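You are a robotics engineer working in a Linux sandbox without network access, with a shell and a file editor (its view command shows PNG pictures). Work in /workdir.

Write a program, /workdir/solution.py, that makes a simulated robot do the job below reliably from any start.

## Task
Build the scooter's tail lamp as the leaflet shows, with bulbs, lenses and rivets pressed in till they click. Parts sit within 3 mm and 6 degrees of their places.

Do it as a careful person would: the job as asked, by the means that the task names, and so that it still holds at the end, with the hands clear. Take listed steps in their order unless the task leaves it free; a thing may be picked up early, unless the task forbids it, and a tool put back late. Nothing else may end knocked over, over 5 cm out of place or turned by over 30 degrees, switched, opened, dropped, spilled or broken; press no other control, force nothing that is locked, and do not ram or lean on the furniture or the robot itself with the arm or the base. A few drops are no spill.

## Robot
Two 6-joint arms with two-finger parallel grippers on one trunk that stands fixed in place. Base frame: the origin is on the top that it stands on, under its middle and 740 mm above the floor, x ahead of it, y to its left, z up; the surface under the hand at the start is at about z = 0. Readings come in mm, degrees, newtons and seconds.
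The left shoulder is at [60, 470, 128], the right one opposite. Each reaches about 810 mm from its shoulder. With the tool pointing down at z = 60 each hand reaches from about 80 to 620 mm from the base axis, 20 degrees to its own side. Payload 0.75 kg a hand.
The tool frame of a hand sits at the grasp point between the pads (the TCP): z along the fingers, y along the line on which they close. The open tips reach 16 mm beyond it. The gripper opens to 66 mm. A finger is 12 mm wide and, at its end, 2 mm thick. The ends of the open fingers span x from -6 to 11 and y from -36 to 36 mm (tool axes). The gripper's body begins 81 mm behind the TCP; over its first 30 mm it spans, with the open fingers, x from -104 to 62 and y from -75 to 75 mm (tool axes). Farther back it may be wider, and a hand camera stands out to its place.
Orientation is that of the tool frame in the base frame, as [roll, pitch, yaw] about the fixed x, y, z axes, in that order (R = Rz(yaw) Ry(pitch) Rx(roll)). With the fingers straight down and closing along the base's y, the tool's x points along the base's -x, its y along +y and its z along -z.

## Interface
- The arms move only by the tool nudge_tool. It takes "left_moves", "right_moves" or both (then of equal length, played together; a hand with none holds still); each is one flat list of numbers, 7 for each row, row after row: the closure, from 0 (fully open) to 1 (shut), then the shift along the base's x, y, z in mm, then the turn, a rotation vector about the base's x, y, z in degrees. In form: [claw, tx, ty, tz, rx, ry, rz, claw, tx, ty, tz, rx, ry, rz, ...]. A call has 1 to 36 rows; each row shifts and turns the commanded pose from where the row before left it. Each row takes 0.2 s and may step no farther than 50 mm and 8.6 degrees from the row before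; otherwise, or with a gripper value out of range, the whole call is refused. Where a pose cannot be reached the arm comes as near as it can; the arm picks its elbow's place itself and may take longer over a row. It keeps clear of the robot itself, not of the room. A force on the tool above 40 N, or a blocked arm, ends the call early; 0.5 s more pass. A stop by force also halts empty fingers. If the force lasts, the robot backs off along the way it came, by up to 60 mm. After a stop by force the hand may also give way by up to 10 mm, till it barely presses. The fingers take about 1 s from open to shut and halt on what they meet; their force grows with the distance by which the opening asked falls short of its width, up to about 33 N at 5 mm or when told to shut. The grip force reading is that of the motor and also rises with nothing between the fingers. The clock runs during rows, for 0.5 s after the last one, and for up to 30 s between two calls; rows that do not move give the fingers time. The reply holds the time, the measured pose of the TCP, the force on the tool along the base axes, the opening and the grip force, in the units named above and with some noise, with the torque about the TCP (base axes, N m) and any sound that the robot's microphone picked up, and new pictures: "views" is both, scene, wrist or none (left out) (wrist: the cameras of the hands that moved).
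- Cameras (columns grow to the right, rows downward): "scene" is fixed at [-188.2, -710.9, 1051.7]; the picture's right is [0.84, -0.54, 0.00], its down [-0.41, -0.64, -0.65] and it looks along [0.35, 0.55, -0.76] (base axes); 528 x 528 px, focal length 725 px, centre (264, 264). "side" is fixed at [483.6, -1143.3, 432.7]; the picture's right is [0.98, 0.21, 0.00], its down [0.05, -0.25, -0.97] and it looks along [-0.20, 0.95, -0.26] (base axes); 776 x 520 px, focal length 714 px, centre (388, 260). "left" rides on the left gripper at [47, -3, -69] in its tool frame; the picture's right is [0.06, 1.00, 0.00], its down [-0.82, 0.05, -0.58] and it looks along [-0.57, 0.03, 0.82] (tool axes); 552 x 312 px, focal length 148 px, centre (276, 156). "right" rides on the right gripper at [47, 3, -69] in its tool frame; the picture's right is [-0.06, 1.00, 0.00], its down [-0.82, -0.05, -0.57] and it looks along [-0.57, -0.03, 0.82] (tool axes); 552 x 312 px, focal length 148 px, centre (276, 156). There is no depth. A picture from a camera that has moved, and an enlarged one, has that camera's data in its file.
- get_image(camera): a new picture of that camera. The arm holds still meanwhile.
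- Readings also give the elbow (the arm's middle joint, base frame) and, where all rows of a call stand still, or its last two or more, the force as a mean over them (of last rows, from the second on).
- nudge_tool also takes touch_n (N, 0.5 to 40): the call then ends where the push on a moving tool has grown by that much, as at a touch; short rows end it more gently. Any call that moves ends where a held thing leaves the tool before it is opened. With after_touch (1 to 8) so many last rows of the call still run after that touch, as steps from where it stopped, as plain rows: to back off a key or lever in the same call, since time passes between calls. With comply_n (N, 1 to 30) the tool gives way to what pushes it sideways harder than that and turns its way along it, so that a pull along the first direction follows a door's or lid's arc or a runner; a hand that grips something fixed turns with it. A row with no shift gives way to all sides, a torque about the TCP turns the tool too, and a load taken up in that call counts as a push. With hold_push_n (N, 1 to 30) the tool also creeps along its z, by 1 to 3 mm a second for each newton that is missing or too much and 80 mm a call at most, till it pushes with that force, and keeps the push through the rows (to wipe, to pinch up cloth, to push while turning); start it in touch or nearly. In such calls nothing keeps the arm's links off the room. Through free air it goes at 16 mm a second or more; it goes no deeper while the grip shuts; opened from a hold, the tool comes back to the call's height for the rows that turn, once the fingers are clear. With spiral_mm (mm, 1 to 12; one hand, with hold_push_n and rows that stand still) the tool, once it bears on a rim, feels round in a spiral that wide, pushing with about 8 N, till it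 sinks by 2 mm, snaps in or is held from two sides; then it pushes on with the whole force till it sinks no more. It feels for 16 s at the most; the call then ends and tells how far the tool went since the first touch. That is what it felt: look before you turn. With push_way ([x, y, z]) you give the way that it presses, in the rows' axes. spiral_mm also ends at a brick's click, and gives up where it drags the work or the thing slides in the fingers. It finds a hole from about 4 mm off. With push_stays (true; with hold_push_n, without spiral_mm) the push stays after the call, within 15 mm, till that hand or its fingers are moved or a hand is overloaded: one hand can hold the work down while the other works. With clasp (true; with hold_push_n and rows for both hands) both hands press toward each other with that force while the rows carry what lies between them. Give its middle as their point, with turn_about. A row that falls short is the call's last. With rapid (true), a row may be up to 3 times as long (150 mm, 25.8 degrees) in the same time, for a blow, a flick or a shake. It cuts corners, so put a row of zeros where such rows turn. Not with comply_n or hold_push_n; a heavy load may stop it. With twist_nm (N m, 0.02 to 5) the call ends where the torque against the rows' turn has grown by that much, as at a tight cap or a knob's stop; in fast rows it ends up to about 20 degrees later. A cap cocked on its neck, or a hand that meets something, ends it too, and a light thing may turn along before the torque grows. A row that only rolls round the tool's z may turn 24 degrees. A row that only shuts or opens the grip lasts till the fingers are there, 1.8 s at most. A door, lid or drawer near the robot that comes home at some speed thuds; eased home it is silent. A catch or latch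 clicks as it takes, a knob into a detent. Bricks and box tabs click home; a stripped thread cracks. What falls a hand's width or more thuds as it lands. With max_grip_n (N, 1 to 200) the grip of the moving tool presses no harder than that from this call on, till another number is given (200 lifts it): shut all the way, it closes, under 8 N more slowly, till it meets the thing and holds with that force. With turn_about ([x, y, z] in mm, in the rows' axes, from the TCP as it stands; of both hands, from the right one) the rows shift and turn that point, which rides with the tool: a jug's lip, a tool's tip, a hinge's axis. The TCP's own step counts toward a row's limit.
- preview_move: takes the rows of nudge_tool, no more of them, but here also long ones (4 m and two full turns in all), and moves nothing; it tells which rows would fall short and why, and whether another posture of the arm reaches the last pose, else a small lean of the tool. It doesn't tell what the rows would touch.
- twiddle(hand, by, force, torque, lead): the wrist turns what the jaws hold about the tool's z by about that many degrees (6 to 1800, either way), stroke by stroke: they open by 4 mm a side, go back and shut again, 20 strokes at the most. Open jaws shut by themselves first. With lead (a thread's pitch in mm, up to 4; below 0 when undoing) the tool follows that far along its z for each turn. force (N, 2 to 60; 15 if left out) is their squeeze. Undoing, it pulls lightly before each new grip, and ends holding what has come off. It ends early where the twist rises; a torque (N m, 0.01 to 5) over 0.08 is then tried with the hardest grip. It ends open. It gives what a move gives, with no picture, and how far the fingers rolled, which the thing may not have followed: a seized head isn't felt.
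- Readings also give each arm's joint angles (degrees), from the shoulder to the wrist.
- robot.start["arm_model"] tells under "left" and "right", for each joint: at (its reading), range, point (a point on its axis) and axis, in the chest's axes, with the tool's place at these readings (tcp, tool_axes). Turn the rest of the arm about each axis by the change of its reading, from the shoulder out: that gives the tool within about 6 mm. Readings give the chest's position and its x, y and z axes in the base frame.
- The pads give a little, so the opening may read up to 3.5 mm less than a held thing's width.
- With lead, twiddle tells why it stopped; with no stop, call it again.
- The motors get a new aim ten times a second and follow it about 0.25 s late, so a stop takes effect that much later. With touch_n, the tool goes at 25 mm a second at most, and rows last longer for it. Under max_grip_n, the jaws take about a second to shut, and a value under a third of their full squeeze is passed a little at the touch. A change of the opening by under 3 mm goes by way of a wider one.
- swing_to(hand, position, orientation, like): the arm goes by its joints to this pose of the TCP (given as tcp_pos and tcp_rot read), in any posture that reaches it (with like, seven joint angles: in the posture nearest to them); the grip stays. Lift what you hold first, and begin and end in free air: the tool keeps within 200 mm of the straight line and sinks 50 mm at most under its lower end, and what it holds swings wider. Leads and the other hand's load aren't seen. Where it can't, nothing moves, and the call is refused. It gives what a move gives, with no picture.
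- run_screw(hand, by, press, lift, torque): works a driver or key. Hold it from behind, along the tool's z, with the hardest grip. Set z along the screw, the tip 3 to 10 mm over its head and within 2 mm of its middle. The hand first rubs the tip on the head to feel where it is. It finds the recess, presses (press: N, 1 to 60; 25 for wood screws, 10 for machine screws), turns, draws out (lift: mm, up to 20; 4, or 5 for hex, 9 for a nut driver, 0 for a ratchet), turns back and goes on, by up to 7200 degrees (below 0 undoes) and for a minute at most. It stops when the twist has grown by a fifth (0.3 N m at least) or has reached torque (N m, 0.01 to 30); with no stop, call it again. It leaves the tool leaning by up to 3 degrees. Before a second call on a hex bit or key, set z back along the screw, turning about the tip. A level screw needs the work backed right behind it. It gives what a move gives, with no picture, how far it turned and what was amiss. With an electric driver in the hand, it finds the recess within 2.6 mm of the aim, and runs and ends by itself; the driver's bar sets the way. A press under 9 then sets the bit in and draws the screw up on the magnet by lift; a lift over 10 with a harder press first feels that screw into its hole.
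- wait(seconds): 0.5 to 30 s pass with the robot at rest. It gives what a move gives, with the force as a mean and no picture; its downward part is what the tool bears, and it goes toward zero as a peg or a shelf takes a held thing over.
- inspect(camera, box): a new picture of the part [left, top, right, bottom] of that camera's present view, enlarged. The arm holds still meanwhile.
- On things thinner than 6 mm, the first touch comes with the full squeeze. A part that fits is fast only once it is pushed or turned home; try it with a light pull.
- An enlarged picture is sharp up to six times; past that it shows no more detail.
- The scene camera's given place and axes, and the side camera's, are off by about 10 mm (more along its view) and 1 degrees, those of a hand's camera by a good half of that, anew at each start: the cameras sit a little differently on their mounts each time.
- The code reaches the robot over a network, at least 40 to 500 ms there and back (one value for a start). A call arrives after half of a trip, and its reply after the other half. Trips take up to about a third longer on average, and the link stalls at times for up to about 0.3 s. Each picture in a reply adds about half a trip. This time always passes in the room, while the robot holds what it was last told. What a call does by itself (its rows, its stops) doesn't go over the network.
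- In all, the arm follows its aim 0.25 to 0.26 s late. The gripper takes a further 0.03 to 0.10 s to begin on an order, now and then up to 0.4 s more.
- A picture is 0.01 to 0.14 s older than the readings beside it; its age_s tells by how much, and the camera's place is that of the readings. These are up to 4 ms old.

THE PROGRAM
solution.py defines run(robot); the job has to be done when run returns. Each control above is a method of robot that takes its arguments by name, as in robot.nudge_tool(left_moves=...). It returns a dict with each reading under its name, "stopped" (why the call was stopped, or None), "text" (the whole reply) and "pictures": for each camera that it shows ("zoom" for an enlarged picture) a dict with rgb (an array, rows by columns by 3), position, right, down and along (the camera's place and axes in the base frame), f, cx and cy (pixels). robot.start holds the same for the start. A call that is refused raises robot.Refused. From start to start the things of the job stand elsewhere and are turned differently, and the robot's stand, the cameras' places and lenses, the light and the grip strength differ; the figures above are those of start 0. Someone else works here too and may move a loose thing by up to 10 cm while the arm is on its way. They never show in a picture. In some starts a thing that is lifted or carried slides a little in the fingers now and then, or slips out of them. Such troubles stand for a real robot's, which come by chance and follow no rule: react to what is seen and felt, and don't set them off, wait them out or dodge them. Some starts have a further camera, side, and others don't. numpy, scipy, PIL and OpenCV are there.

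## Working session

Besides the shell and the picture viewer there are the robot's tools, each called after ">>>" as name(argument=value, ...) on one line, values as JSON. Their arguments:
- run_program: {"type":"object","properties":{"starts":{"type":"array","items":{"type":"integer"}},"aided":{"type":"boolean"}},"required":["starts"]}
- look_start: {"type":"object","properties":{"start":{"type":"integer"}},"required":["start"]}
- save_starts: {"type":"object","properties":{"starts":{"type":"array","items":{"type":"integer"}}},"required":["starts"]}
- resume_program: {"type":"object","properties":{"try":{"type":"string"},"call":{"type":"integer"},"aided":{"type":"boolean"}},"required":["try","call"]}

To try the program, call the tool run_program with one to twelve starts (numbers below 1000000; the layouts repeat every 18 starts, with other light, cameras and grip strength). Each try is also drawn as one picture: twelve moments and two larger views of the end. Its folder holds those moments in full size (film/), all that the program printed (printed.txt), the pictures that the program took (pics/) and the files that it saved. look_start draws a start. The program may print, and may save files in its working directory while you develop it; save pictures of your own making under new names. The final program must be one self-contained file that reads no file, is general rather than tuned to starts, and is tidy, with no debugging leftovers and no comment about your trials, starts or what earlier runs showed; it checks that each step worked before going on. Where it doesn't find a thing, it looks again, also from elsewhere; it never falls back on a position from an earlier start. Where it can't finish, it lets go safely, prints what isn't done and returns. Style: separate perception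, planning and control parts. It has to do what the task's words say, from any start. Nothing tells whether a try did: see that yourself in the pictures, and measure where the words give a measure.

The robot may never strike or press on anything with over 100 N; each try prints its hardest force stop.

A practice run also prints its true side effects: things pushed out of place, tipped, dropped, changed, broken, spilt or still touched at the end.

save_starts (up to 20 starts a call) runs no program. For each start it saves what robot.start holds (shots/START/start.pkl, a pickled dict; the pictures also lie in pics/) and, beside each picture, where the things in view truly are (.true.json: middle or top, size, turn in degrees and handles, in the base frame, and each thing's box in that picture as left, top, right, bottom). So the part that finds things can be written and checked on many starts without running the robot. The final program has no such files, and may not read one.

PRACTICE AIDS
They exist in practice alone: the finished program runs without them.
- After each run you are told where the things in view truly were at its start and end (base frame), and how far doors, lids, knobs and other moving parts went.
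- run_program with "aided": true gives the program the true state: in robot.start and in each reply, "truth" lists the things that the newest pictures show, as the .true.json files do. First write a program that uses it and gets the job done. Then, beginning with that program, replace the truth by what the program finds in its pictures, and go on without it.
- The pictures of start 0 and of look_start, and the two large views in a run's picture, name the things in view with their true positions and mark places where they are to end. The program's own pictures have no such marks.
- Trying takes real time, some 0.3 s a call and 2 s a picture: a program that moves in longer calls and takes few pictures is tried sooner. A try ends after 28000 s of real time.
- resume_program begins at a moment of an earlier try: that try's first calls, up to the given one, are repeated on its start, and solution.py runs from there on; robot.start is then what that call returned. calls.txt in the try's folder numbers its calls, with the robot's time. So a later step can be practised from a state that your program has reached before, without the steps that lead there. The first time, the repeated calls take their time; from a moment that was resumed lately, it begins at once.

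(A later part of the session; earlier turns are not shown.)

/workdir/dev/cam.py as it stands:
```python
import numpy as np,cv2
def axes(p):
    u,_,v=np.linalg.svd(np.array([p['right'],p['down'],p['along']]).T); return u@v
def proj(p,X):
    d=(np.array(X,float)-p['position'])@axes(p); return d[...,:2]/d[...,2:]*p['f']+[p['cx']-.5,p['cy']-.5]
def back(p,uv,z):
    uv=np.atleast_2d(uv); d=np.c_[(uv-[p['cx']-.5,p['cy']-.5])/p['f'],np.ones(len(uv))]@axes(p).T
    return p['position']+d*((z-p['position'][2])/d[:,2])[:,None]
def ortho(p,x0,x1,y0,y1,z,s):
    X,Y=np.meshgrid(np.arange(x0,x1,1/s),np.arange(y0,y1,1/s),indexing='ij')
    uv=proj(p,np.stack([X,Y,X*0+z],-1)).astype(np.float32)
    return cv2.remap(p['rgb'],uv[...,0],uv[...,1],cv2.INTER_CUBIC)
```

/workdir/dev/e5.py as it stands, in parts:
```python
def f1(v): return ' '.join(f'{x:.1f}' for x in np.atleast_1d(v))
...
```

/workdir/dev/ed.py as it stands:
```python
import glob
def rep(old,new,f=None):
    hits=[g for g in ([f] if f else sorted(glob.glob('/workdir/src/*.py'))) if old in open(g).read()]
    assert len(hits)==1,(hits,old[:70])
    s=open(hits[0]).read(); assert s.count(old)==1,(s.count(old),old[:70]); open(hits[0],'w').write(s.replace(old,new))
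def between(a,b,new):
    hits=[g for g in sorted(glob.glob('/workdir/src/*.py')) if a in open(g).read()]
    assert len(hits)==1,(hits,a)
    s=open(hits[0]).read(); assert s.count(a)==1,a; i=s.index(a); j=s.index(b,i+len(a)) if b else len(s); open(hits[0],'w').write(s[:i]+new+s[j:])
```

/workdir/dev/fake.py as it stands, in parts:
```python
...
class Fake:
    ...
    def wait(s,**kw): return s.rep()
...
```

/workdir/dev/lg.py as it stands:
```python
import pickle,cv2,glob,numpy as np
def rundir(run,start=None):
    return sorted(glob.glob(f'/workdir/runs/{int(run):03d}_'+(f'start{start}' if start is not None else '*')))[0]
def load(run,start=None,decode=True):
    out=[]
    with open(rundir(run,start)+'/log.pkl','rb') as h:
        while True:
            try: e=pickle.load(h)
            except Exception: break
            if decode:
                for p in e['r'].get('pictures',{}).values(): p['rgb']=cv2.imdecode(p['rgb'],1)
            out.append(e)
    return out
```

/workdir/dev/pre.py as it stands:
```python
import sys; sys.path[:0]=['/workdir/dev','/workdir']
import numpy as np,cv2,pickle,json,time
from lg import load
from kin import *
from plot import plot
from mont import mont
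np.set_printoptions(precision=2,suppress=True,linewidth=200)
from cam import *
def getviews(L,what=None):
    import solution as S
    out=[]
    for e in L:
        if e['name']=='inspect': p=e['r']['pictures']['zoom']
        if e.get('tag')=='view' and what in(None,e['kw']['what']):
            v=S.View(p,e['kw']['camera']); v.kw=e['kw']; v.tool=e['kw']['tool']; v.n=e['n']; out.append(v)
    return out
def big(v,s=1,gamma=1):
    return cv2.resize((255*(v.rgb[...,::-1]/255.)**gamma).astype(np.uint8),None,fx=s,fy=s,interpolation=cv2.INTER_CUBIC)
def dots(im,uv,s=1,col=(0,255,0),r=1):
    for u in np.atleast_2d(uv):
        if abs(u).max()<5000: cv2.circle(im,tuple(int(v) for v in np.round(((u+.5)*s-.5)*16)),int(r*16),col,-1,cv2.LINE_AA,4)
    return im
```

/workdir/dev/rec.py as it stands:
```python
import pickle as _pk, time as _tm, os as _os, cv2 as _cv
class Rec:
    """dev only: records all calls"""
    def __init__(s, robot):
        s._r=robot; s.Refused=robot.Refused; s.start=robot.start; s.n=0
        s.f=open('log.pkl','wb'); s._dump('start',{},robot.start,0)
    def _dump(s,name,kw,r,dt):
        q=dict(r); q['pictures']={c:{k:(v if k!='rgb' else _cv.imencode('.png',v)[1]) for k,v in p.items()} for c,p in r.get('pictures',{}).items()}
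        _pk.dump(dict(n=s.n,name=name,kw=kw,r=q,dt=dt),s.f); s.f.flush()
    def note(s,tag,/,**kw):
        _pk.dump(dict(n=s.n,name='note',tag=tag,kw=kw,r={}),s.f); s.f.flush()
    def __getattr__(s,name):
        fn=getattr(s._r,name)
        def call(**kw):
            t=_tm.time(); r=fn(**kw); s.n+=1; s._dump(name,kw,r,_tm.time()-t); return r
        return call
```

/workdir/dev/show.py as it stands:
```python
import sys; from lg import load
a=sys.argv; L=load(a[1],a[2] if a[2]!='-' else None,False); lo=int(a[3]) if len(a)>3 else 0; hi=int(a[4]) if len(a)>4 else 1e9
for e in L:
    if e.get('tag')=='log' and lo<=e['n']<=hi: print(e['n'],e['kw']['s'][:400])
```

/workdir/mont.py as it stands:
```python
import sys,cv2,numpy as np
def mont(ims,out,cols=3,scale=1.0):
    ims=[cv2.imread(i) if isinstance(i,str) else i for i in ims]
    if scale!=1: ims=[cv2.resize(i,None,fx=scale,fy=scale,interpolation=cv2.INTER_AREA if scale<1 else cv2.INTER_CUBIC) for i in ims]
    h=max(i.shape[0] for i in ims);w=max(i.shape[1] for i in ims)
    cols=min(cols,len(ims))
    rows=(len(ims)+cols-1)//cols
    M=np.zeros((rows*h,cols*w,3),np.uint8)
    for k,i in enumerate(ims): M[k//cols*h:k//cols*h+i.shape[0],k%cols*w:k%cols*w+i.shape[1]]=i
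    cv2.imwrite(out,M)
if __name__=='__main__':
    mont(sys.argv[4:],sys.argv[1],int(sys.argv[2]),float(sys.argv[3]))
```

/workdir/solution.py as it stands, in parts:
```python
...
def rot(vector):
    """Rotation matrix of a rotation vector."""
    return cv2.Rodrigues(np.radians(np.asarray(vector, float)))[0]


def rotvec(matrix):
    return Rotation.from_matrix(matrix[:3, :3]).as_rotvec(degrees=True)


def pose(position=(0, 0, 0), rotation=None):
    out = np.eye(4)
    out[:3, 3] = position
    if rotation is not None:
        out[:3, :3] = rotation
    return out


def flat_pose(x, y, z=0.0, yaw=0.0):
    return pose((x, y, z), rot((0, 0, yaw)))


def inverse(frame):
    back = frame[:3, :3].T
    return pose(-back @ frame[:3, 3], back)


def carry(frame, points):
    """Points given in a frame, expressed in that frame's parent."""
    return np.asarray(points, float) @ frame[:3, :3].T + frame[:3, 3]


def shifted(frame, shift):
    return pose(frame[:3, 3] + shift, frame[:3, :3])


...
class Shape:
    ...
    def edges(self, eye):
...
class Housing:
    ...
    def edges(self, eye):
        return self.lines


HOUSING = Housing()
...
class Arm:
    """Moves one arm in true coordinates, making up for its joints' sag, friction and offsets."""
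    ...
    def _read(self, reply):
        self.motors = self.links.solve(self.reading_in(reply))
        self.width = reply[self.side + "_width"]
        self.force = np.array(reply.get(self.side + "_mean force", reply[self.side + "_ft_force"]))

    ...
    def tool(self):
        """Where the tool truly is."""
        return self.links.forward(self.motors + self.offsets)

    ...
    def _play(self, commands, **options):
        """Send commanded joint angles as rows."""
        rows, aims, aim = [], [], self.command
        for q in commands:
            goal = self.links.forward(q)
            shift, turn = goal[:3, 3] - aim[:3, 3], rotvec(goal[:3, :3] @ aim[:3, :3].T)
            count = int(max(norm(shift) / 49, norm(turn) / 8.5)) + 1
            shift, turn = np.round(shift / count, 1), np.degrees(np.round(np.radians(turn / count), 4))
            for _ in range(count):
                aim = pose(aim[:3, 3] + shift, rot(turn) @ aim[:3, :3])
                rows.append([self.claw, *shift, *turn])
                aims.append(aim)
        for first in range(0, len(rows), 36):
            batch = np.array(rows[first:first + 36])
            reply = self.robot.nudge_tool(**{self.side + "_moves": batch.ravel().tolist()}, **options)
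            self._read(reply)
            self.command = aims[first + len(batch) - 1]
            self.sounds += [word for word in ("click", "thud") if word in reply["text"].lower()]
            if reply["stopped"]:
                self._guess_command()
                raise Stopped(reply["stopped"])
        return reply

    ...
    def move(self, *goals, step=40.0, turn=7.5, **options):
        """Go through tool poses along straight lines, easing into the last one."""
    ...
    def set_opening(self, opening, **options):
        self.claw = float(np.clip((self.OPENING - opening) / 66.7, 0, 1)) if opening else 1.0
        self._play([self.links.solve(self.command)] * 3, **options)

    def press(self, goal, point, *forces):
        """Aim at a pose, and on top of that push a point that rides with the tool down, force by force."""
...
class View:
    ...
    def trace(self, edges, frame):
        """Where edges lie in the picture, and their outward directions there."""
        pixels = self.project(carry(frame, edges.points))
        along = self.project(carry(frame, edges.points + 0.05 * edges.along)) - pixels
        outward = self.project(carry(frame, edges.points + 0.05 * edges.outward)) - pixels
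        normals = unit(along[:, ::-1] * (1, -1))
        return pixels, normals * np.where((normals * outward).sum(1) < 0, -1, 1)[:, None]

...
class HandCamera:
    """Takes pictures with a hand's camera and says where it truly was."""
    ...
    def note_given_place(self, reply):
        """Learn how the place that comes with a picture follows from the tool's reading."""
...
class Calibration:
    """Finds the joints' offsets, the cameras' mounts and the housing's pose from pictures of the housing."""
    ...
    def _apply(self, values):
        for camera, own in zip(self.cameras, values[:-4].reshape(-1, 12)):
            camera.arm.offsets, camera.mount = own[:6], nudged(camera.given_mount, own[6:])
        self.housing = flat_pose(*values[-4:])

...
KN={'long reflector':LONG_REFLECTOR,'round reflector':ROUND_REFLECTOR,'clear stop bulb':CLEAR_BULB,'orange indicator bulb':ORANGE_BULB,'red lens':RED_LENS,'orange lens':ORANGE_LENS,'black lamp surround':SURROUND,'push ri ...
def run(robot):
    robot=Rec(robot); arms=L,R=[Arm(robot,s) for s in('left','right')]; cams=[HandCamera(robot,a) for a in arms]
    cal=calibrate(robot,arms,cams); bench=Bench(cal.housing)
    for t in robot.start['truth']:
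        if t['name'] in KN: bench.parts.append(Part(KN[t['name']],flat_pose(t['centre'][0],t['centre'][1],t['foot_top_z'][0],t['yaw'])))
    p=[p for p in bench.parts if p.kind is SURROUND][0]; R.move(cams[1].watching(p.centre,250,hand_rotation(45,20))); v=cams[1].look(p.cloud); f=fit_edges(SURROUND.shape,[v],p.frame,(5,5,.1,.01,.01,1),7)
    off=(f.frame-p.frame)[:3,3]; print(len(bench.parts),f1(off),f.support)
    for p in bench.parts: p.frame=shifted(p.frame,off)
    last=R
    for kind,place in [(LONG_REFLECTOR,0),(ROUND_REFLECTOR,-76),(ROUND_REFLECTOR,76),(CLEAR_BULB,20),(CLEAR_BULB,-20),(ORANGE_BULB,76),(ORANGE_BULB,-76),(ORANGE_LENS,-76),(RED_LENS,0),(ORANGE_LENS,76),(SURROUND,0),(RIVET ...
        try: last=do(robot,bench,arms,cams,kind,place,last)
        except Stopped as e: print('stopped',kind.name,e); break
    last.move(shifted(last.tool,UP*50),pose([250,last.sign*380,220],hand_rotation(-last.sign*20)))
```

```bash
cd /workdir; ./py dev/show.py 9 - | grep -v -e ' above' -e ' hover' -e ' open ' -e relaxed | cut -c1-330
```

```text
48 == long reflector 0 left 4.5 q -78.8 49.3 60.8 6.6 62.0 -38.5 -> -67.0 48.3 55.9 -4.3 66.7 25.0
51 seen 1.1 -1.9 -0.1 -0.0 -0.0 -0.5 0.90 1.00
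56 at True 0.1 -0.5 -0.9 0.0 -0.0 -0.1
57 w 35.0
60 held -1.2 -1.2 0.0 0.5 -0.0 0.3 0.77 0.86 w 35.0
62 housing -0.2 0.3 -0.1 0.0 -0.0 -0.0 1.00 0.15
63 settled 0.0 0.2 13.8 0.1 0.1 -0.3 F 0.1 0.3 -0.7 []
64 probe -0.1 -0.5 6.6 -0.1 0.2 0.1 F 0.7 0.0 -0.4 []
65 down 0.3 0.2 0.8 -0.0 0.1 -0.0 F -0.9 1.6 -0.6 []
66 press2 0.4 0.2 0.8 -0.0 0.0 -0.0 F -0.4 -0.1 4.8 []
67 press4 0.3 0.2 0.6 0.1 0.2 0.0 F 0.1 -0.1 7.6 []
69 seated -0.0 -0.0 0.0 0.1 0.1 -0.1 0.64 0.85 w 35.0
69 final 0.3 0.2 0.7 0.2 0.1 0.1 F -0.5 1.4 -2.6 []
72 after 0.6 0.4 0.6 0.5 -0.2 0.0 0.83
72 == round reflector -76 right 4.6 q 86.2 52.2 55.0 0.0 72.8 25.2 -> 60.2 27.8 89.8 0.0 62.4 0.8
75 seen 0.0 0.0 0.0 0.0 0.0 0.0 0.00 1.00
81 at False -0.6 0.3 -0.3 -0.1 -0.0 -0.0
82 w 0.0
85 held 2.0 0.2 -0.9 -0.1 0.1 0.0 0.05 0.51 w 0.0
87 housing 0.1 -0.2 0.0 0.0 0.0 0.0 0.96 0.16
90 settled -0.3 -0.0 13.6 -0.1 -0.0 0.0 F 0.6 1.1 -0.7 []
91 probe -0.4 -0.1 6.5 -0.1 -0.1 0.0 F -0.4 -1.0 -0.4 []
92 down -0.3 0.0 1.2 0.1 -0.2 0.0 F -1.7 -1.7 0.2 []
93 press2 -0.4 0.0 1.1 0.1 -0.2 0.0 F -0.6 -0.8 5.4 []
94 press4 -0.4 0.0 1.1 0.1 -0.2 0.0 F 0.1 0.4 12.4 []
96 seated -0.5 -0.6 -1.2 0.3 2.2 -0.2 0.42 0.50 w 0.0
96 final 0.0 -0.6 2.5 -1.7 1.1 0.2 F 0.1 -0.3 -0.5 []
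99 after 0.6 -0.6 -2.8 -0.5 -2.5 -0.0 0.26
99 == round reflector 76 left 4.0 q -45.3 34.6 86.4 0.1 48.9 -0.3 -> -65.3 34.5 79.6 1.0 56.0 -5.2
102 seen 2.5 2.0 -0.4 -0.0 0.0 0.0 0.98 1.00
104 at True 0.3 -0.4 0.1 -0.0 -0.1 -0.2
105 w 35.0
108 held -0.6 -0.2 0.3 -0.1 0.0 -0.0 0.84 0.81 w 35.0
110 housing -0.4 -0.3 0.0 0.0 0.0 -0.1 0.96 0.19
116 settled 1.0 -0.3 13.6 0.0 -0.3 -0.1 F -0.4 -0.9 -0.4 []
117 probe -0.5 0.1 7.3 0.1 -0.0 0.1 F -0.8 0.3 -0.3 []
118 down -0.4 0.2 1.0 -0.0 -0.2 -0.2 F -0.8 1.1 -1.8 []
119 press2 -0.4 0.4 0.8 -0.0 -0.2 -0.2 F -0.2 1.0 4.9 []
120 press4 -0.4 0.4 0.7 -0.0 -0.2 -0.1 F 0.6 0.7 9.4 []
122 seated -0.1 0.0 -0.0 0.1 0.3 0.1 0.71 0.81 w 35.0
122 final 0.6 0.3 1.2 -0.2 -0.2 -0.2 F 1.0 -1.6 0.3 []
125 after 0.5 0.2 0.8 0.0 -0.2 0.0 0.72
125 == clear bulb 20 right 9.4 q 73.8 12.0 118.3 9.4 42.3 -45.7 -> 68.1 37.0 73.5 -7.1 61.9 41.6
128 seen -0.6 2.4 -0.3 0.0 0.0 -0.7 0.93 1.00
132 at True 0.6 0.3 -0.4 0.2 0.1 -0.1
133 w 18.7
136 held -0.0 0.5 0.5 0.3 0.0 -0.1 0.88 0.86 w 18.7
138 housing -0.1 0.1 -0.2 -0.0 -0.0 0.0 1.00 0.18
140 settled 0.4 0.0 12.3 0.0 0.1 -0.1 F 0.3 -1.4 -1.2 []
141 probe 0.2 0.4 5.2 0.1 0.1 0.1 F 0.1 1.5 0.8 []
142 down 0.3 -0.0 0.6 0.1 0.1 -0.1 F -0.1 -1.3 -3.6 []
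143 press2 0.3 -0.0 0.5 0.1 0.1 -0.1 F 0.1 -0.6 5.9 []
144 press5 0.3 0.0 0.4 0.1 0.1 -0.0 F 0.5 0.9 9.6 []
145 press8 0.3 0.0 0.4 0.0 0.0 -0.0 F 0.1 1.6 10.7 []
146 press12 0.2 0.1 0.3 0.1 0.1 0.1 F 1.1 3.0 15.8 []
147 press16 0.3 0.1 0.3 0.3 0.0 -0.0 F 1.8 3.7 18.8 []
148 press20 0.2 -0.2 -0.2 0.2 -0.0 -0.0 F 2.5 5.6 19.5 []
149 press25 1.0 -1.3 -4.9 -0.2 -0.4 -0.1 F 2.7 8.5 20.1 []
151 seated -1.6 0.3 -0.4 -0.2 4.7 1.4 0.37 0.87 w 18.7
151 final 1.1 -2.2 -4.3 -4.4 -2.5 -1.3 F -0.1 0.8 -4.0 []
154 after 0.1 -0.2 0.7 0.0 0.1 0.1 0.72
154 == clear bulb -20 right 10.0 q 56.2 33.8 86.0 -7.6 52.5 41.5 -> 67.0 31.5 82.3 -9.1 60.4 56.7
156 seen -0.1 0.5 -0.6 -0.0 -0.0 -0.5 0.84 1.00
158 at True 0.0 -0.2 -0.1 0.2 -0.2 -0.1
159 w 18.5
162 held -0.5 -0.8 0.6 0.1 0.7 -0.2 0.87 0.87 w 18.5
164 housing -0.0 0.2 -0.0 0.0 -0.0 0.0 0.96 0.31
170 settled 0.5 -0.6 13.5 -0.1 0.0 -0.1 F -0.3 -1.4 -0.3 []
171 probe -0.6 0.2 4.7 -0.0 0.1 -0.3 F -0.2 -0.4 -1.6 []
172 down -0.1 0.0 0.4 -0.1 0.0 -0.0 F 0.8 0.4 -1.5 []
173 press2 -0.1 0.0 0.4 -0.1 0.0 -0.0 F 0.1 -0.3 5.6 []
174 press5 -0.0 0.1 0.2 -0.1 -0.1 -0.0 F 0.9 1.9 11.0 []
175 press8 -0.0 0.1 0.2 -0.1 -0.1 -0.0 F 0.7 1.1 11.3 []
176 press12 -0.0 0.1 0.2 -0.1 -0.1 -0.0 F 1.0 3.0 15.6 []
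177 press16 -0.0 0.1 0.1 -0.1 -0.1 -0.0 F 1.8 2.8 18.4 []
178 press20 0.1 0.2 0.1 -0.1 -0.1 -0.0 F 1.5 4.1 21.2 []
179 press25 -0.1 -0.1 -0.7 -0.1 0.0 -0.0 F 1.1 4.0 22.5 []
181 seated -0.2 -0.0 -1.1 -0.1 -0.2 0.3 0.79 0.86 w 18.5
181 final -0.2 -0.3 0.5 -0.3 -0.1 -0.4 F -0.1 -0.1 -5.2 []
184 after 0.1 0.1 0.4 -0.1 -0.1 -0.2 0.72
184 == orange bulb 76 left 9.3 q -64.8 25.0 100.1 0.4 44.8 -2.0 -> -67.4 34.8 76.9 6.9 60.4 -39.8
187 seen -2.5 1.1 -0.1 -0.0 -0.0 -0.7 0.83 1.00
193 at False 0.6 0.2 -0.1 -0.1 0.0 0.3
194 w 13.9
197 held 0.4 -0.1 -0.0 0.0 1.1 -0.2 0.78 0.85 w 13.9
199 housing -0.5 -0.2 0.0 0.1 0.0 -0.0 0.99 0.21
204 settled 0.1 -0.2 11.1 -0.1 -0.0 -0.0 F -0.2 0.0 -0.4 []
205 probe 0.2 0.1 4.7 0.2 -0.2 0.0 F -0.2 -0.5 -1.2 []
206 down 0.4 0.4 0.4 0.1 -0.3 0.1 F 0.1 0.5 -4.2 []
207 press2 0.4 0.4 0.4 0.1 -0.3 -0.0 F 0.5 -0.9 4.3 []
208 press5 0.4 0.4 0.4 0.1 -0.2 -0.0 F 0.8 -1.5 9.9 []
209 press8 0.3 0.5 0.4 0.2 -0.1 0.0 F 0.6 -1.8 10.6 []
210 press12 0.2 0.5 0.4 0.2 -0.1 -0.0 F 2.1 -4.2 15.8 []
211 press16 0.1 0.6 0.4 0.2 -0.1 -0.1 F 2.0 -4.3 16.8 []
212 press20 0.0 0.4 -0.4 0.2 -0.1 -0.1 F 2.8 -6.9 19.4 []
213 press25 -1.1 -0.9 -5.2 -0.2 0.5 -0.1 F 3.9 -9.6 18.7 []
215 seated -1.3 -0.0 -0.9 -0.2 -1.6 -0.3 0.16 0.83 w 13.7
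215 final 0.1 0.3 -4.5 1.1 -0.3 0.3 F 0.6 -2.3 -1.5 []
218 after 0.2 0.5 -0.4 -0.7 0.3 -0.1 0.73
218 == orange bulb -76 right 9.8 q 65.9 -3.2 134.7 0.0 48.4 -34.1 -> 59.9 26.8 89.2 0.0 64.1 45.5
221 seen -2.1 2.6 -0.2 0.0 0.0 -0.3 0.71 1.00
223 at True -0.2 -0.3 -0.1 0.1 -0.0 -0.0
224 w 13.7
227 held -0.3 -0.4 0.7 0.1 0.5 -0.6 0.79 0.83 w 13.7
229 housing 0.3 -0.3 0.0 -0.0 -0.0 0.0 0.98 0.24
230 settled 0.1 0.2 10.6 0.1 -0.1 0.1 F 0.2 -0.7 -0.6 []
231 probe -0.1 0.3 4.4 0.0 0.0 -0.1 F 0.4 0.1 -0.1 []
232 down -0.3 0.4 0.5 0.1 0.0 -0.1 F 0.3 1.1 1.7 []
233 press2 -0.1 0.6 -0.6 0.1 0.0 -0.0 F 1.1 1.4 2.9 []
234 press5 -0.1 0.6 -0.6 0.1 0.0 -0.0 F 0.8 1.4 8.2 []
235 press8 -0.1 0.6 -0.6 0.1 0.0 -0.0 F 1.4 1.7 11.4 []
236 press12 -0.1 0.6 -0.7 0.1 0.0 -0.0 F 1.6 2.5 15.3 []
237 press16 -0.2 0.6 -0.8 0.1 0.1 -0.1 F 1.4 2.3 17.9 []
238 press20 0.0 -0.3 -3.3 -0.1 -0.1 -0.1 F 1.9 3.5 18.1 []
239 press25 0.6 -1.0 -8.4 -0.2 -0.4 0.1 F 2.3 6.2 17.9 []
241 seated 0.8 0.1 1.1 -0.3 1.0 -0.7 0.10 0.83 w 13.7
241 final 0.8 -2.7 -10.6 -1.3 -0.4 0.7 F 0.8 1.1 -2.3 []
244 after -0.1 0.5 -0.6 -0.4 -0.1 -0.0 0.65
244 == orange lens -76 right 1.7 q 64.8 58.7 42.2 -4.8 70.3 28.1 -> 60.3 21.4 98.4 -0.2 50.2 0.9
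246 seen 1.2 -0.4 -0.8 0.0 -0.0 0.0 0.99 1.00
249 at True 0.2 -0.3 0.7 0.0 0.1 0.0
250 w 44.6
253 held -0.5 -0.5 0.5 -0.2 -0.1 -0.1 0.89 0.72 w 44.6
255 housing 0.0 -0.2 0.1 0.0 0.0 0.1 0.94 0.15
257 settled -0.1 -0.0 10.4 0.1 -0.1 0.2 F 1.1 0.3 -0.7 []
258 probe -0.3 0.1 4.3 0.0 -0.2 0.2 F 0.8 0.3 -1.4 []
259 down -0.4 -0.5 0.6 -0.0 -0.2 0.2 F -1.3 -0.8 -0.3 []
260 press2 -0.3 -0.4 -0.0 0.1 -0.1 -0.3 F 0.6 0.7 4.1 []
261 press5 -0.2 -0.4 -0.0 0.0 -0.2 -0.3 F 0.7 1.1 10.8 []
262 press8 -0.3 -0.4 -0.1 -0.0 -0.1 -0.4 F 0.6 0.9 10.7 []
263 press12 -0.3 -0.3 -0.2 0.1 -0.1 -0.3 F 2.4 2.6 14.8 []
264 press16 -0.4 -0.4 -0.3 -0.1 -0.0 -0.3 F 2.4 3.7 17.1 []
265 press20 -0.4 -0.4 -0.4 -0.1 -0.0 -0.3 F 2.1 3.8 20.2 []
266 press25 -0.4 -0.4 -0.5 -0.1 -0.0 -0.2 F 2.9 5.5 22.5 []
268 seated -0.1 0.0 -0.3 -0.4 0.2 0.0 0.96 0.72 w 44.6
268 final -0.4 -0.4 0.0 0.2 0.1 -0.2 F -0.4 -0.1 0.2 []
271 after -0.1 -0.2 -0.2 0.2 -0.0 -0.0 0.97
271 == red lens 0 left 1.9 q -50.4 10.5 120.8 13.2 49.6 -99.1 -> -67.0 48.0 55.3 -4.3 67.6 24.9
274 seen -4.5 2.1 -0.3 -0.0 -0.0 -0.3 0.85 1.00
278 at True -0.7 -0.0 -0.4 0.2 0.0 -0.0
279 w 45.1
282 held -0.1 0.5 -1.0 -0.1 0.5 0.3 0.81 0.81 w 45.1
284 housing -0.1 0.2 -0.1 0.0 -0.0 -0.0 1.00 0.05
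290 settled -0.2 0.1 10.6 0.1 0.1 0.1 F 0.5 -1.1 -0.6 []
291 probe -0.3 -0.4 3.6 -0.0 0.1 -0.3 F 0.5 -1.2 -0.3 []
292 down -0.5 -0.1 1.3 -0.1 0.3 0.1 F 2.3 -3.3 0.9 []
293 press2 -0.4 -0.1 1.3 -0.1 0.3 0.1 F 1.0 -1.9 6.7 []
294 press5 -0.4 -0.2 1.3 -0.1 0.3 0.1 F 1.9 -2.7 11.3 []
295 press8 -0.4 -0.2 1.3 -0.1 0.3 0.1 F 0.5 -1.8 11.0 []
296 press12 -0.4 -0.2 1.3 -0.1 0.3 0.1 F 1.2 -3.8 16.0 []
297 press16 -0.4 -0.2 1.3 -0.1 0.3 0.1 F 1.8 -5.0 18.7 []
298 press20 -0.3 -0.2 1.2 -0.1 0.4 0.1 F 3.3 -7.3 23.7 []
299 press25 0.0 -0.1 -0.4 -0.1 0.1 0.1 F 2.1 -4.7 22.8 []
301 seated -0.8 -0.0 -1.7 0.1 0.7 0.1 0.69 0.81 w 45.1
301 final -0.3 0.1 1.2 0.1 -0.5 0.0 F 1.0 -3.6 -1.1 []
304 after -0.1 -0.1 -0.2 -0.3 -0.5 -0.1 0.82
304 == orange lens 76 left 0.9 q -33.6 31.5 90.3 -0.3 48.2 1.6 -> -64.2 34.1 78.9 -2.3 57.2 12.5
306 seen -2.4 3.9 -0.8 0.0 0.0 -0.0 0.79 1.00
307 at True -0.2 -0.1 0.5 -0.1 -0.1 0.3
308 w 44.6
311 held -1.3 -0.0 0.6 -0.0 -0.1 0.1 0.94 0.73 w 44.6
313 housing -0.3 -0.2 0.0 0.0 0.0 -0.0 0.97 0.14
316 settled 0.2 0.3 10.4 0.2 -0.0 -0.0 F 0.6 -0.4 -0.3 []
317 probe -0.3 -0.4 3.6 0.1 0.1 -0.0 F 1.2 -1.6 -1.1 []
318 down -0.1 -0.1 0.2 0.3 0.2 0.0 F -0.2 -1.5 -0.7 []
319 press2 -0.2 -0.1 0.1 0.3 0.2 0.0 F -0.2 -0.5 4.3 []
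320 press5 -0.2 -0.1 0.1 0.3 0.2 -0.1 F 0.6 -2.1 10.2 []
321 press8 -0.2 -0.1 0.1 0.3 0.2 -0.1 F 1.6 -2.1 11.2 []
322 press12 -0.2 -0.2 -0.0 0.3 0.2 0.0 F 2.1 -3.2 15.2 []
323 press16 0.0 -0.7 -1.0 0.1 0.1 -0.0 F 1.6 -3.3 16.1 []
324 press20 0.1 -0.8 -1.5 -0.0 0.1 -0.0 F 2.5 -5.0 18.4 []
325 press25 1.2 -6.0 -12.3 -1.5 -0.5 -0.1 F 5.2 -9.3 15.7 []
327 seated 0.4 0.0 0.4 -0.0 0.1 0.0 0.01 0.73 w 44.4
327 final 1.4 -6.1 -12.7 -1.5 -0.6 -0.1 F 0.5 -1.1 0.2 []
330 after 0.2 0.1 -0.0 0.6 -0.0 0.0 0.94
330 == surround 0 right 3.9 q 39.6 52.0 57.5 9.0 64.9 -57.8 -> 62.8 34.5 81.4 5.4 55.3 -29.3
333 seen -0.1 -0.2 -0.4 0.0 0.0 -0.4 0.79 0.64
336 at True -0.1 0.5 0.1 -0.1 0.0 -0.0
337 w 54.5
340 held 0.1 0.3 0.2 -0.4 -0.1 -0.0 0.88 0.53 w 54.5
342 housing 0.0 0.0 0.0 0.0 0.0 0.0 0.00 0.00
346 settled -0.0 0.2 39.6 0.1 0.1 -0.2 F 0.3 -0.3 -1.5 []
347 probe 0.9 0.1 32.4 0.3 -0.1 -0.0 F 0.2 -0.8 -1.0 []
348 down -0.2 -0.0 1.0 0.1 0.1 -0.1 F -0.6 -0.6 0.7 []
349 press2 -0.4 0.3 1.0 0.2 0.2 0.0 F 0.2 -0.2 6.1 []
350 press4 -0.4 0.3 0.9 0.2 0.2 0.0 F 1.0 0.1 8.9 []
352 seated -0.3 0.2 -1.5 -0.1 -2.6 -0.7 0.16 0.54 w 54.5
352 final -1.1 0.8 2.5 0.3 2.9 0.7 F 0.8 1.2 1.2 []
355 after -0.2 0.6 1.8 -1.0 -0.4 0.0 0.32
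355 == rivet 117 right 11.8 q 23.8 27.8 96.5 -0.9 45.7 4.4 -> 68.3 56.1 42.8 3.8 71.8 -22.0
357 seen 2.4 0.9 -0.2 -0.0 0.0 -0.0 0.84 1.00
359 at True -0.3 -0.5 0.1 0.2 -0.2 0.2
360 w 14.9
363 held -0.3 -0.2 0.1 -0.5 -0.3 0.1 0.75 0.81 w 14.9
365 housing 0.0 0.1 -0.2 -0.0 0.0 0.0 1.00 0.02
367 settled -0.0 -0.3 12.4 -0.0 0.1 -0.1 F 0.3 0.2 0.2 []
368 probe 0.0 0.2 4.1 0.1 0.1 -0.1 F 0.2 1.1 -0.4 []
369 down 0.5 0.3 1.8 -0.0 0.2 -0.2 F 0.2 -1.3 0.3 []
370 press2 0.5 0.2 1.8 -0.0 0.2 -0.2 F -0.7 -1.7 6.0 []
371 press5 0.4 0.2 1.7 -0.0 0.2 -0.2 F 0.9 1.5 12.1 []
372 press8 0.3 0.1 1.6 -0.0 0.2 -0.2 F -1.0 -1.9 12.2 []
373 press12 0.6 0.2 1.0 -0.0 0.1 -0.2 F 1.9 2.6 15.6 []
374 press16 0.8 0.1 0.2 0.0 -0.0 -0.2 F 1.1 3.1 18.0 []
375 press20 0.9 0.1 0.1 0.0 -0.0 -0.2 F 1.4 2.6 21.2 []
376 press25 0.9 0.1 0.0 0.0 -0.0 -0.2 F 2.5 6.9 26.2 []
378 seated -0.2 -0.2 -0.3 0.5 -0.1 -0.1 0.27 0.81 w 14.9
378 final 0.6 0.6 0.5 0.4 0.2 -0.2 F 1.0 3.8 1.5 []
381 after -0.1 0.1 1.5 0.2 1.0 -0.0 0.62
381 == rivet -117 right 10.0 q 47.7 37.3 80.9 -1.5 51.8 7.5 -> 54.1 17.8 106.1 7.7 48.3 -40.1
383 seen -0.1 0.3 -0.1 0.0 -0.0 -0.0 0.84 1.00
385 at True 0.4 -0.4 0.2 0.1 -0.0 -0.0
386 w 14.9
389 held -0.5 0.8 0.4 -0.1 0.2 -0.0 0.70 0.79 w 14.9
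391 housing 0.0 0.0 0.0 0.0 0.0 0.0 0.00 0.00
395 settled 0.5 0.0 12.2 -0.0 0.0 -0.0 F -0.3 0.4 0.4 []
396 probe -0.1 -0.2 5.2 -0.1 -0.1 -0.1 F 0.5 0.5 -0.5 []
397 down 0.2 -0.5 2.1 -0.2 -0.1 -0.2 F -1.1 -2.0 0.6 []
398 press2 0.2 -0.5 2.0 -0.2 -0.1 -0.2 F -0.1 0.0 6.8 []
399 press5 0.3 -0.4 1.9 -0.1 -0.2 -0.3 F 1.1 0.2 11.2 []
400 press8 0.2 -0.5 1.9 -0.2 -0.1 -0.2 F 0.7 -0.2 12.5 []
401 press12 0.2 -0.5 1.7 -0.2 -0.1 -0.2 F 1.9 2.3 15.1 []
402 press16 -0.3 -0.8 0.5 -0.2 0.0 -0.1 F 3.1 3.3 15.7 []
403 press20 -0.4 -0.9 -0.0 -0.2 0.0 -0.2 F 3.5 4.5 19.7 []
404 press25 -0.3 -0.7 -0.1 -0.2 0.0 -0.2 F 4.5 5.4 22.5 []
406 seated -0.5 -0.0 -2.4 -0.3 1.3 0.1 0.75 0.78 w 14.9
406 final -0.7 -1.3 2.4 -0.9 1.1 -0.3 F 1.0 1.4 0.3 []
409 after -0.1 -0.6 2.6 -0.1 -0.1 0.0 0.79
```

```bash
cd /workdir && cat > /tmp/t.py <<'EOF'
from pre import *
import re,collections
L=load(9,decode=False)
K=collections.defaultdict(list);T=collections.defaultdict(list)
for e in L:
    for k in e['r']: K[k].append(e['n'])
    for l in e['r'].get('text','').split('\n'): T[re.sub(r'[-\d.]+','',l)].append(e['n'])
print({k:(v if len(v)<30 else len(v)) for k,v in K.items()})
for k,v in T.items(): print(repr(k[:200]),v if len(v)<30 else len(v))
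EOF
./py /tmp/t.py; ls runs/009_start0 runs/009_start0/film; sed -n 140,146p runs/009_start0/calls.txt | cut -c1-200
```

```text
{'stopped': 411, 'text': 411, 'time_s': 325, 'left_tcp_pos': 325, 'left_tcp_rot': 325, 'left_ft_force': 325, 'left_wrist_torque': 325, 'left_width': 325, 'left_gripper_force': 325, 'left_joint angles': 325, 'left_elbow': 325, 'right_tcp_pos': 325, 'right_tcp_rot': 325, 'right_ft_force': 325, 'right_wrist_torque': 325, 'right_width': 325, 'right_gripper_force': 325, 'right_joint angles': 325, 'right_elbow': 325, 'chest position': 325, 'chest axes': 325, 'truth': 411, 'pictures': 411, 'arm_model': [0], "left joints allow a turn about the tool's z of": 130, "right joints allow a turn about the tool's z of": 192, '1.50 times; it has an f, cx and cy of its own': [6], '1.87 times; it has an f, cx and cy of its own': [8, 18], '2.08 times; it has an f, cx and cy of its own': [10, 60, 274], '1.96 times; it has an f, cx and cy of its own': [12, 33], '2.23 times; it has an f, cx and cy of its own': [14], '1.70 times; it has an f, cx and cy of its own': [16], '4.01 times; it has an f, cx and cy of its own': [20], '1.69 times; it has an f, cx and cy of its own': [22, 37, 43], '2.29 times; it has an f, cx and cy of its own': [24, 45, 51], '2.81 times; it has an f, cx and cy of its own': [27], '1.85 times; it has an f, cx and cy of its own': [29], '2.05 times; it has an f, cx and cy of its own': [31], '2.22 times; it has an f, cx and cy of its own': [35], '1.86 times; it has an f, cx and cy of its own': [39], '3.98 times; it has an f, cx and cy of its own': [41], '2.26 times; it has an f, cx and cy of its own': [48], 'left_mean force': 97, 'right_mean force': 97, '1.63 times; it has an f, cx and cy of its own': [62, 282], '2.10 times; it has an f, cx and cy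 of its own': [69], '2.14 times; it has an f, cx and cy of its own': [72], '4.44 times; it has an f, cx and cy of its own': [75], '4.13 times; it has an f, cx and cy of its own': [85], '1.55 times; it has an f, cx and cy of its own': [87], '4.05 times; it has an f, cx and cy of its own': [96, 108], '3.88 times; it has an f, cx and cy of its own': [99], '4.17 times; it has an f, cx and cy of its own': [102], '1.58 times; it has an f, cx and cy of its own': [110], '4.08 times; it has an f, cx and cy of its own': [122], '3.66 times; it has an f, cx and cy of its own': [125], '5.73 times; it has an f, cx and cy of its own': [128], '4.79 times; it has an f, cx and cy of its own': [136], '1.53 times; it has an f, cx and cy of its own': [138], 'heard': [142, 172, 206, 233, 292, 369, 397], '4.83 times; it has an f, cx and cy of its own': [151], '4.77 times; it has an f, cx and cy of its own': [154], '5.81 times; it has an f, cx and cy of its own': [156], '4.94 times; it has an f, cx and cy of its own': [162], '1.79 times; it has an f, cx and cy of its own': [164], '4.95 times; it has an f, cx and cy of its own': [181], '5.01 times; it has an f, cx and cy of its own': [184], '6.00 times; it has an f, cx and cy of its own': [187, 221, 227, 241, 357, 363, 378, 383, 389, 406], '5.51 times; it has an f, cx and cy of its own': [197], '2.35 times; it has an f, cx and cy of its own': [199], '5.43 times; it has an f, cx and cy of its own': [215], '5.05 times; it has an f, cx and cy of its own': [218], '2.01 times; it has an f, cx and cy of its own': [229], '5.64 times; it has an f, cx and cy of its own': [244], '3.53 times; it has an f, cx and cy of its own': [246], '2.63 times; it has an f, cx and cy of its own': [253], '1.71 times; it has an f, cx and cy of its own': [255], '2.65 times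; it has an f, cx and cy of its own': [268], '3.08 times; it has an f, cx and cy of its own': [271], '1.78 times; it has an f, cx and cy of its own': [284], '1.62 times; it has an f, cx and cy of its own': [301], '1.88 times; it has an f, cx and cy of its own': [304], '3.40 times; it has an f, cx and cy of its own': [306], '2.58 times; it has an f, cx and cy of its own': [311], '1.59 times; it has an f, cx and cy of its own': [313], '2.62 times; it has an f, cx and cy of its own': [327], '2.94 times; it has an f, cx and cy of its own': [330], '1.44 times; it has an f, cx and cy of its own': [333], '1.11 times; it has an f, cx and cy of its own': [340, 352, 365], '1.73 times; it has an f, cx and cy of its own': [342], '1.40 times; it has an f, cx and cy of its own': [355], '5.69 times; it has an f, cx and cy of its own': [381], '2.36 times; it has an f, cx and cy of its own': [391], '5.68 times; it has an f, cx and cy of its own': [409]}
'time_s: ' 325
'left_tcp_pos: [, , ]' 325
'left_tcp_rot: [, , ]' 325
'left_ft_force: [, , ]' 325
'left_wrist_torque: [, , ]' 325
'left_width: ' 325
'left_gripper_force: ' 325
'left_joint angles: [, , , , , , ]' 325
'left_elbow: [, , ]' 325
'right_tcp_pos: [, , ]' 325
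'right_tcp_rot: [, , ]' 325
'right_ft_force: [, , ]' 325
'right_wrist_torque: [, , ]' 325
'right_width: ' 325
'right_gripper_force: ' 325
'right_joint angles: [, , , , , , ]' 325
'right_elbow: [, , ]' 325
'chest position: [, , ]' 325
'chest axes: [[, , ], [, , ], [, , ]]' 325
"left joints allow a turn about the tool's z of: [, ]" 130
"right joints allow a turn about the tool's z of: [, ]" 192
' times; it has an f, cx and cy of its own' 86
'' 365
'left_mean force: [, , ]' 97
'right_mean force: [, , ]' 97
'heard: snap' [142, 172, 206, 233, 292, 369, 397]
runs/009_start0:
calls.txt
film
film.png
log.pkl
pics
printed.txt
solution.py

runs/009_start0/film:
00_0s.png
01_31s.png
02_74s.png
03_104s.png
04_130s.png
05_165s.png
06_232s.png
07_289s.png
08_361s.png
09_447s.png
10_614s.png
11_692s.png
140 252.7 s nudge_tool
141 254.8 s nudge_tool
142 256.2 s nudge_tool
143 257.9 s nudge_tool
144 259.5 s nudge_tool
145 261.1 s nudge_tool
146 262.8 s nudge_tool
```

```bash
cd /workdir && cat > /tmp/t.py <<'EOF'
from pre import *
from solution import *
L=load(9); V={v.n:v for v in getviews(L)}
K={k.name:k for k in KN.values()}
ims=[]
for n in (136,199,255,271,313,330,340,363,409):
    v=V[n]; sh=HOUSING if v.kw['what']=='hover' else K[v.kw['kind']].shape; G=v.kw['frame']
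    im=big(v,gamma=.8)
    if v.kw['what']=='held': dots(im,v.trace(sh.edges(carry(inverse(G),v.eye)),G)[0],r=.8)
    ims.append(im[::-1,::-1])
mont(ims,'v/a.png',3)
for e in L:
    if e['name']=='inspect' and e['n'] in(255,268,271,313,327,330,355,409): print(e['n'],[(t['centre'],t['yaw'],t['tilt'],t['foot_top_z']) for t in e['r']['truth'] if t['name']=='orange lens'])
EOF
./py /tmp/t.py; ls v | head -30
```

```text
255 [([264.0, -118.0, 102.0], 74.0, 1, [77.0, 127.0]), ([434.0, 224.0, 24.0], -140.0, 0, [0.0, 49.0])]
268 [([263.0, -116.0, 58.0], 74.0, 0, [34.0, 83.0]), ([434.0, 224.0, 24.0], -140.0, 0, [0.0, 49.0])]
271 [([263.0, -116.0, 58.0], 74.0, 0, [34.0, 83.0]), ([434.0, 224.0, 24.0], -140.0, 0, [0.0, 49.0])]
313 [([263.0, -116.0, 58.0], 74.0, 0, [34.0, 83.0]), ([261.0, 35.0, 106.0], 179.0, 1, [81.0, 130.0])]
327 [([263.0, -116.0, 58.0], 74.0, 0, [34.0, 83.0]), ([262.0, 36.0, 58.0], 180.0, 0, [34.0, 83.0])]
330 [([263.0, -116.0, 58.0], 74.0, 0, [34.0, 83.0]), ([262.0, 36.0, 58.0], 180.0, 0, [34.0, 83.0])]
355 [([263.0, -116.0, 58.0], 74.0, 0, [34.0, 83.0]), ([263.0, 36.0, 58.0], 180.0, 0, [34.0, 83.0])]
409 [([263.0, -116.0, 58.0], 73.0, 0, [34.0, 83.0]), ([263.0, 36.0, 58.0], 180.0, 0, [34.0, 83.0])]
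a.png
b.png
sc0.png
sc1.png
sc2.png
```

View /workdir/v/a.png

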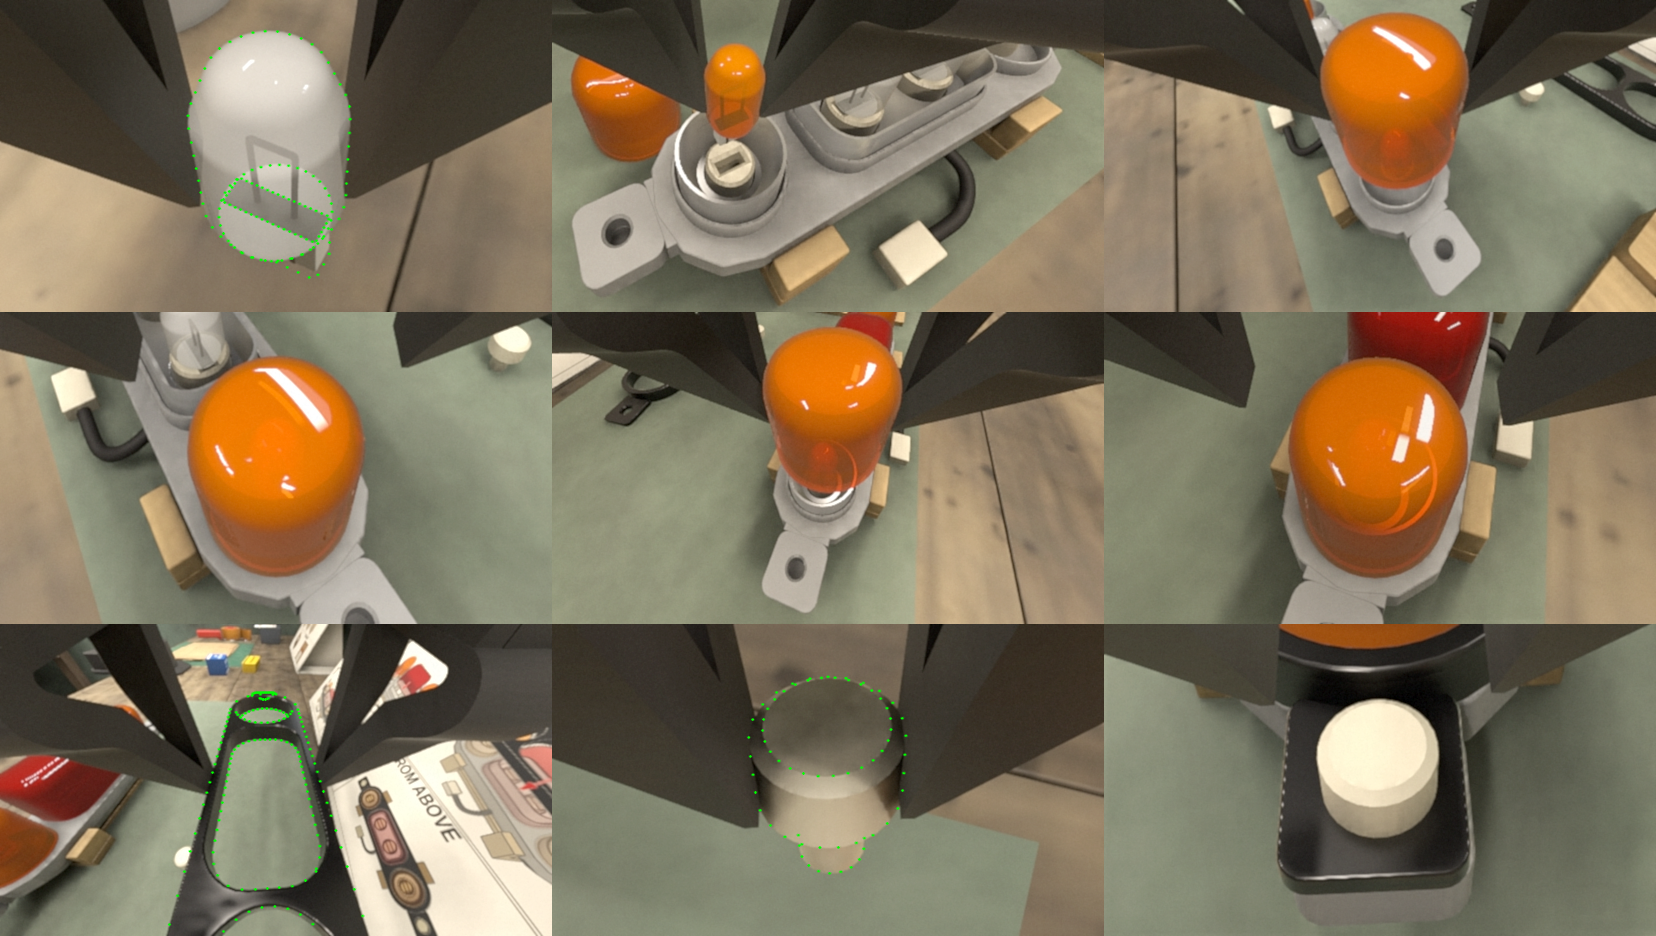

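```bash
cd /workdir && cat > dev/res.py <<'EOF'
"""usage: res.py run start call -> prints python source that restores the state"""
from pre import *
import solution as S, base64, zlib
L=load(sys.argv[1],sys.argv[2],False); N=int(sys.argv[3])
st=dict(L[0]['r']); st['pictures']={k:{a:b for a,b in p.items() if a!='rgb'} for k,p in st['pictures'].items()}
cmd={};claw={};pairs={'left':[],'right':[]};vals=None
for e in L:
    if e.get('tag')=='calres': vals=e['kw']['values']
    if e['n']>N: break
    kw=e['kw']
    if e['name']=='swing_to': cmd[kw['hand']]=S.pose(kw['position'],S.Rotation.from_euler('xyz',kw['orientation'],degrees=True).as_matrix())
    if e['name']=='nudge_tool':
        for k in cmd:
            for row in np.reshape(kw.get(k+'_moves',[]),(-1,7)): cmd[k]=S.pose(cmd[k][:3,3]+row[1:4],S.rot(row[4:])@cmd[k][:3,:3]); claw[k]=row[0]
            if k in e['r']['pictures']: pairs[k].append({k+'_tcp_pos':e['r'][k+'_tcp_pos'],k+'_tcp_rot':e['r'][k+'_tcp_rot'],'pictures':{k:{a:b for a,b in e['r']['pictures'][k].items() if a!='rgb'}}})
print('STATE=',base64.b64encode(zlib.compress(pickle.dumps((st,cmd,claw,pairs,vals)))))
print('''
def restore(robot):
    import base64,zlib
    st,cmd,claw,pairs,vals=_pk.loads(zlib.decompress(base64.b64decode(STATE)))
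    for p in st['pictures'].values(): p['rgb']=np.zeros((int(2*p['cy']),int(2*p['cx']),3),np.uint8)
    robot=Rec(robot); robot.start=st; arms=[Arm(robot,s) for s in('left','right')]; cams=[HandCamera(robot,a) for a in arms]; r=robot.wait(seconds=.5)
    for a,c in zip(arms,cams):
        for p in pairs[a.side]: c.note_given_place(p)
        a._read(r); a.command=cmd[a.side]; a.command_known=True; a.claw=float(claw[a.side])
    cal=Calibration(cams); cal.values=vals; cal._apply(vals)
    return robot,arms,cams,cal
''')
EOF
cat > /tmp/p.py <<'EOF'
from ed import *
rep('''self.sounds += [word for word in ("click", "thud") if word in reply["text"].lower()]''','''self.sounds += [reply["heard"]] if "heard" in reply else []''')
EOF
./py /tmp/p.py
cat > dev/e6.py <<'EOF'
def run(robot):
    robot,(L,a),(CL,c),cal=restore(robot); T=a.tool; foot=carry(inverse(T),carry(cal.housing,[-76,0,32.5]))
    def st(tag): print(tag,f1(carry(a.tool,foot)-carry(T,foot)),f1(rotvec(a.tool@inverse(T))),'F',f1(a.force),a.sounds); a.sounds=[]
    a.press(T,foot,10,5,0,0); st('relax'); a.set_opening(0,max_grip_n=200); st('grip')
    for F in(-2,-4,-7):
        a.press(T,foot,F/2,F,F,F); st(F)
    a.move(T,step=2); st('back')
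    for d in((3,0),(-3,0),(0,2),(0,-2)):
        a.press(shifted(T,(*d,0)),foot,0,1,3,5,3); st(d)
    for yaw in range(10,71,10):
        P=pose(carry(T,foot)); G=P@flat_pose(0,0,0,yaw)@inverse(P)@T; a.move(G); a.press(G,foot,3,6,8,8,4,0); st(yaw)
EOF
(cat src/[a-f]_*.py dev/rec.py dev/e4.py dev/e5.py; ./py dev/res.py 9 0 266; cat dev/e6.py) > /tmp/s.py && cp /tmp/s.py solution.py; wc solution.py
```

```text
 1065  5518 59307 solution.py
```

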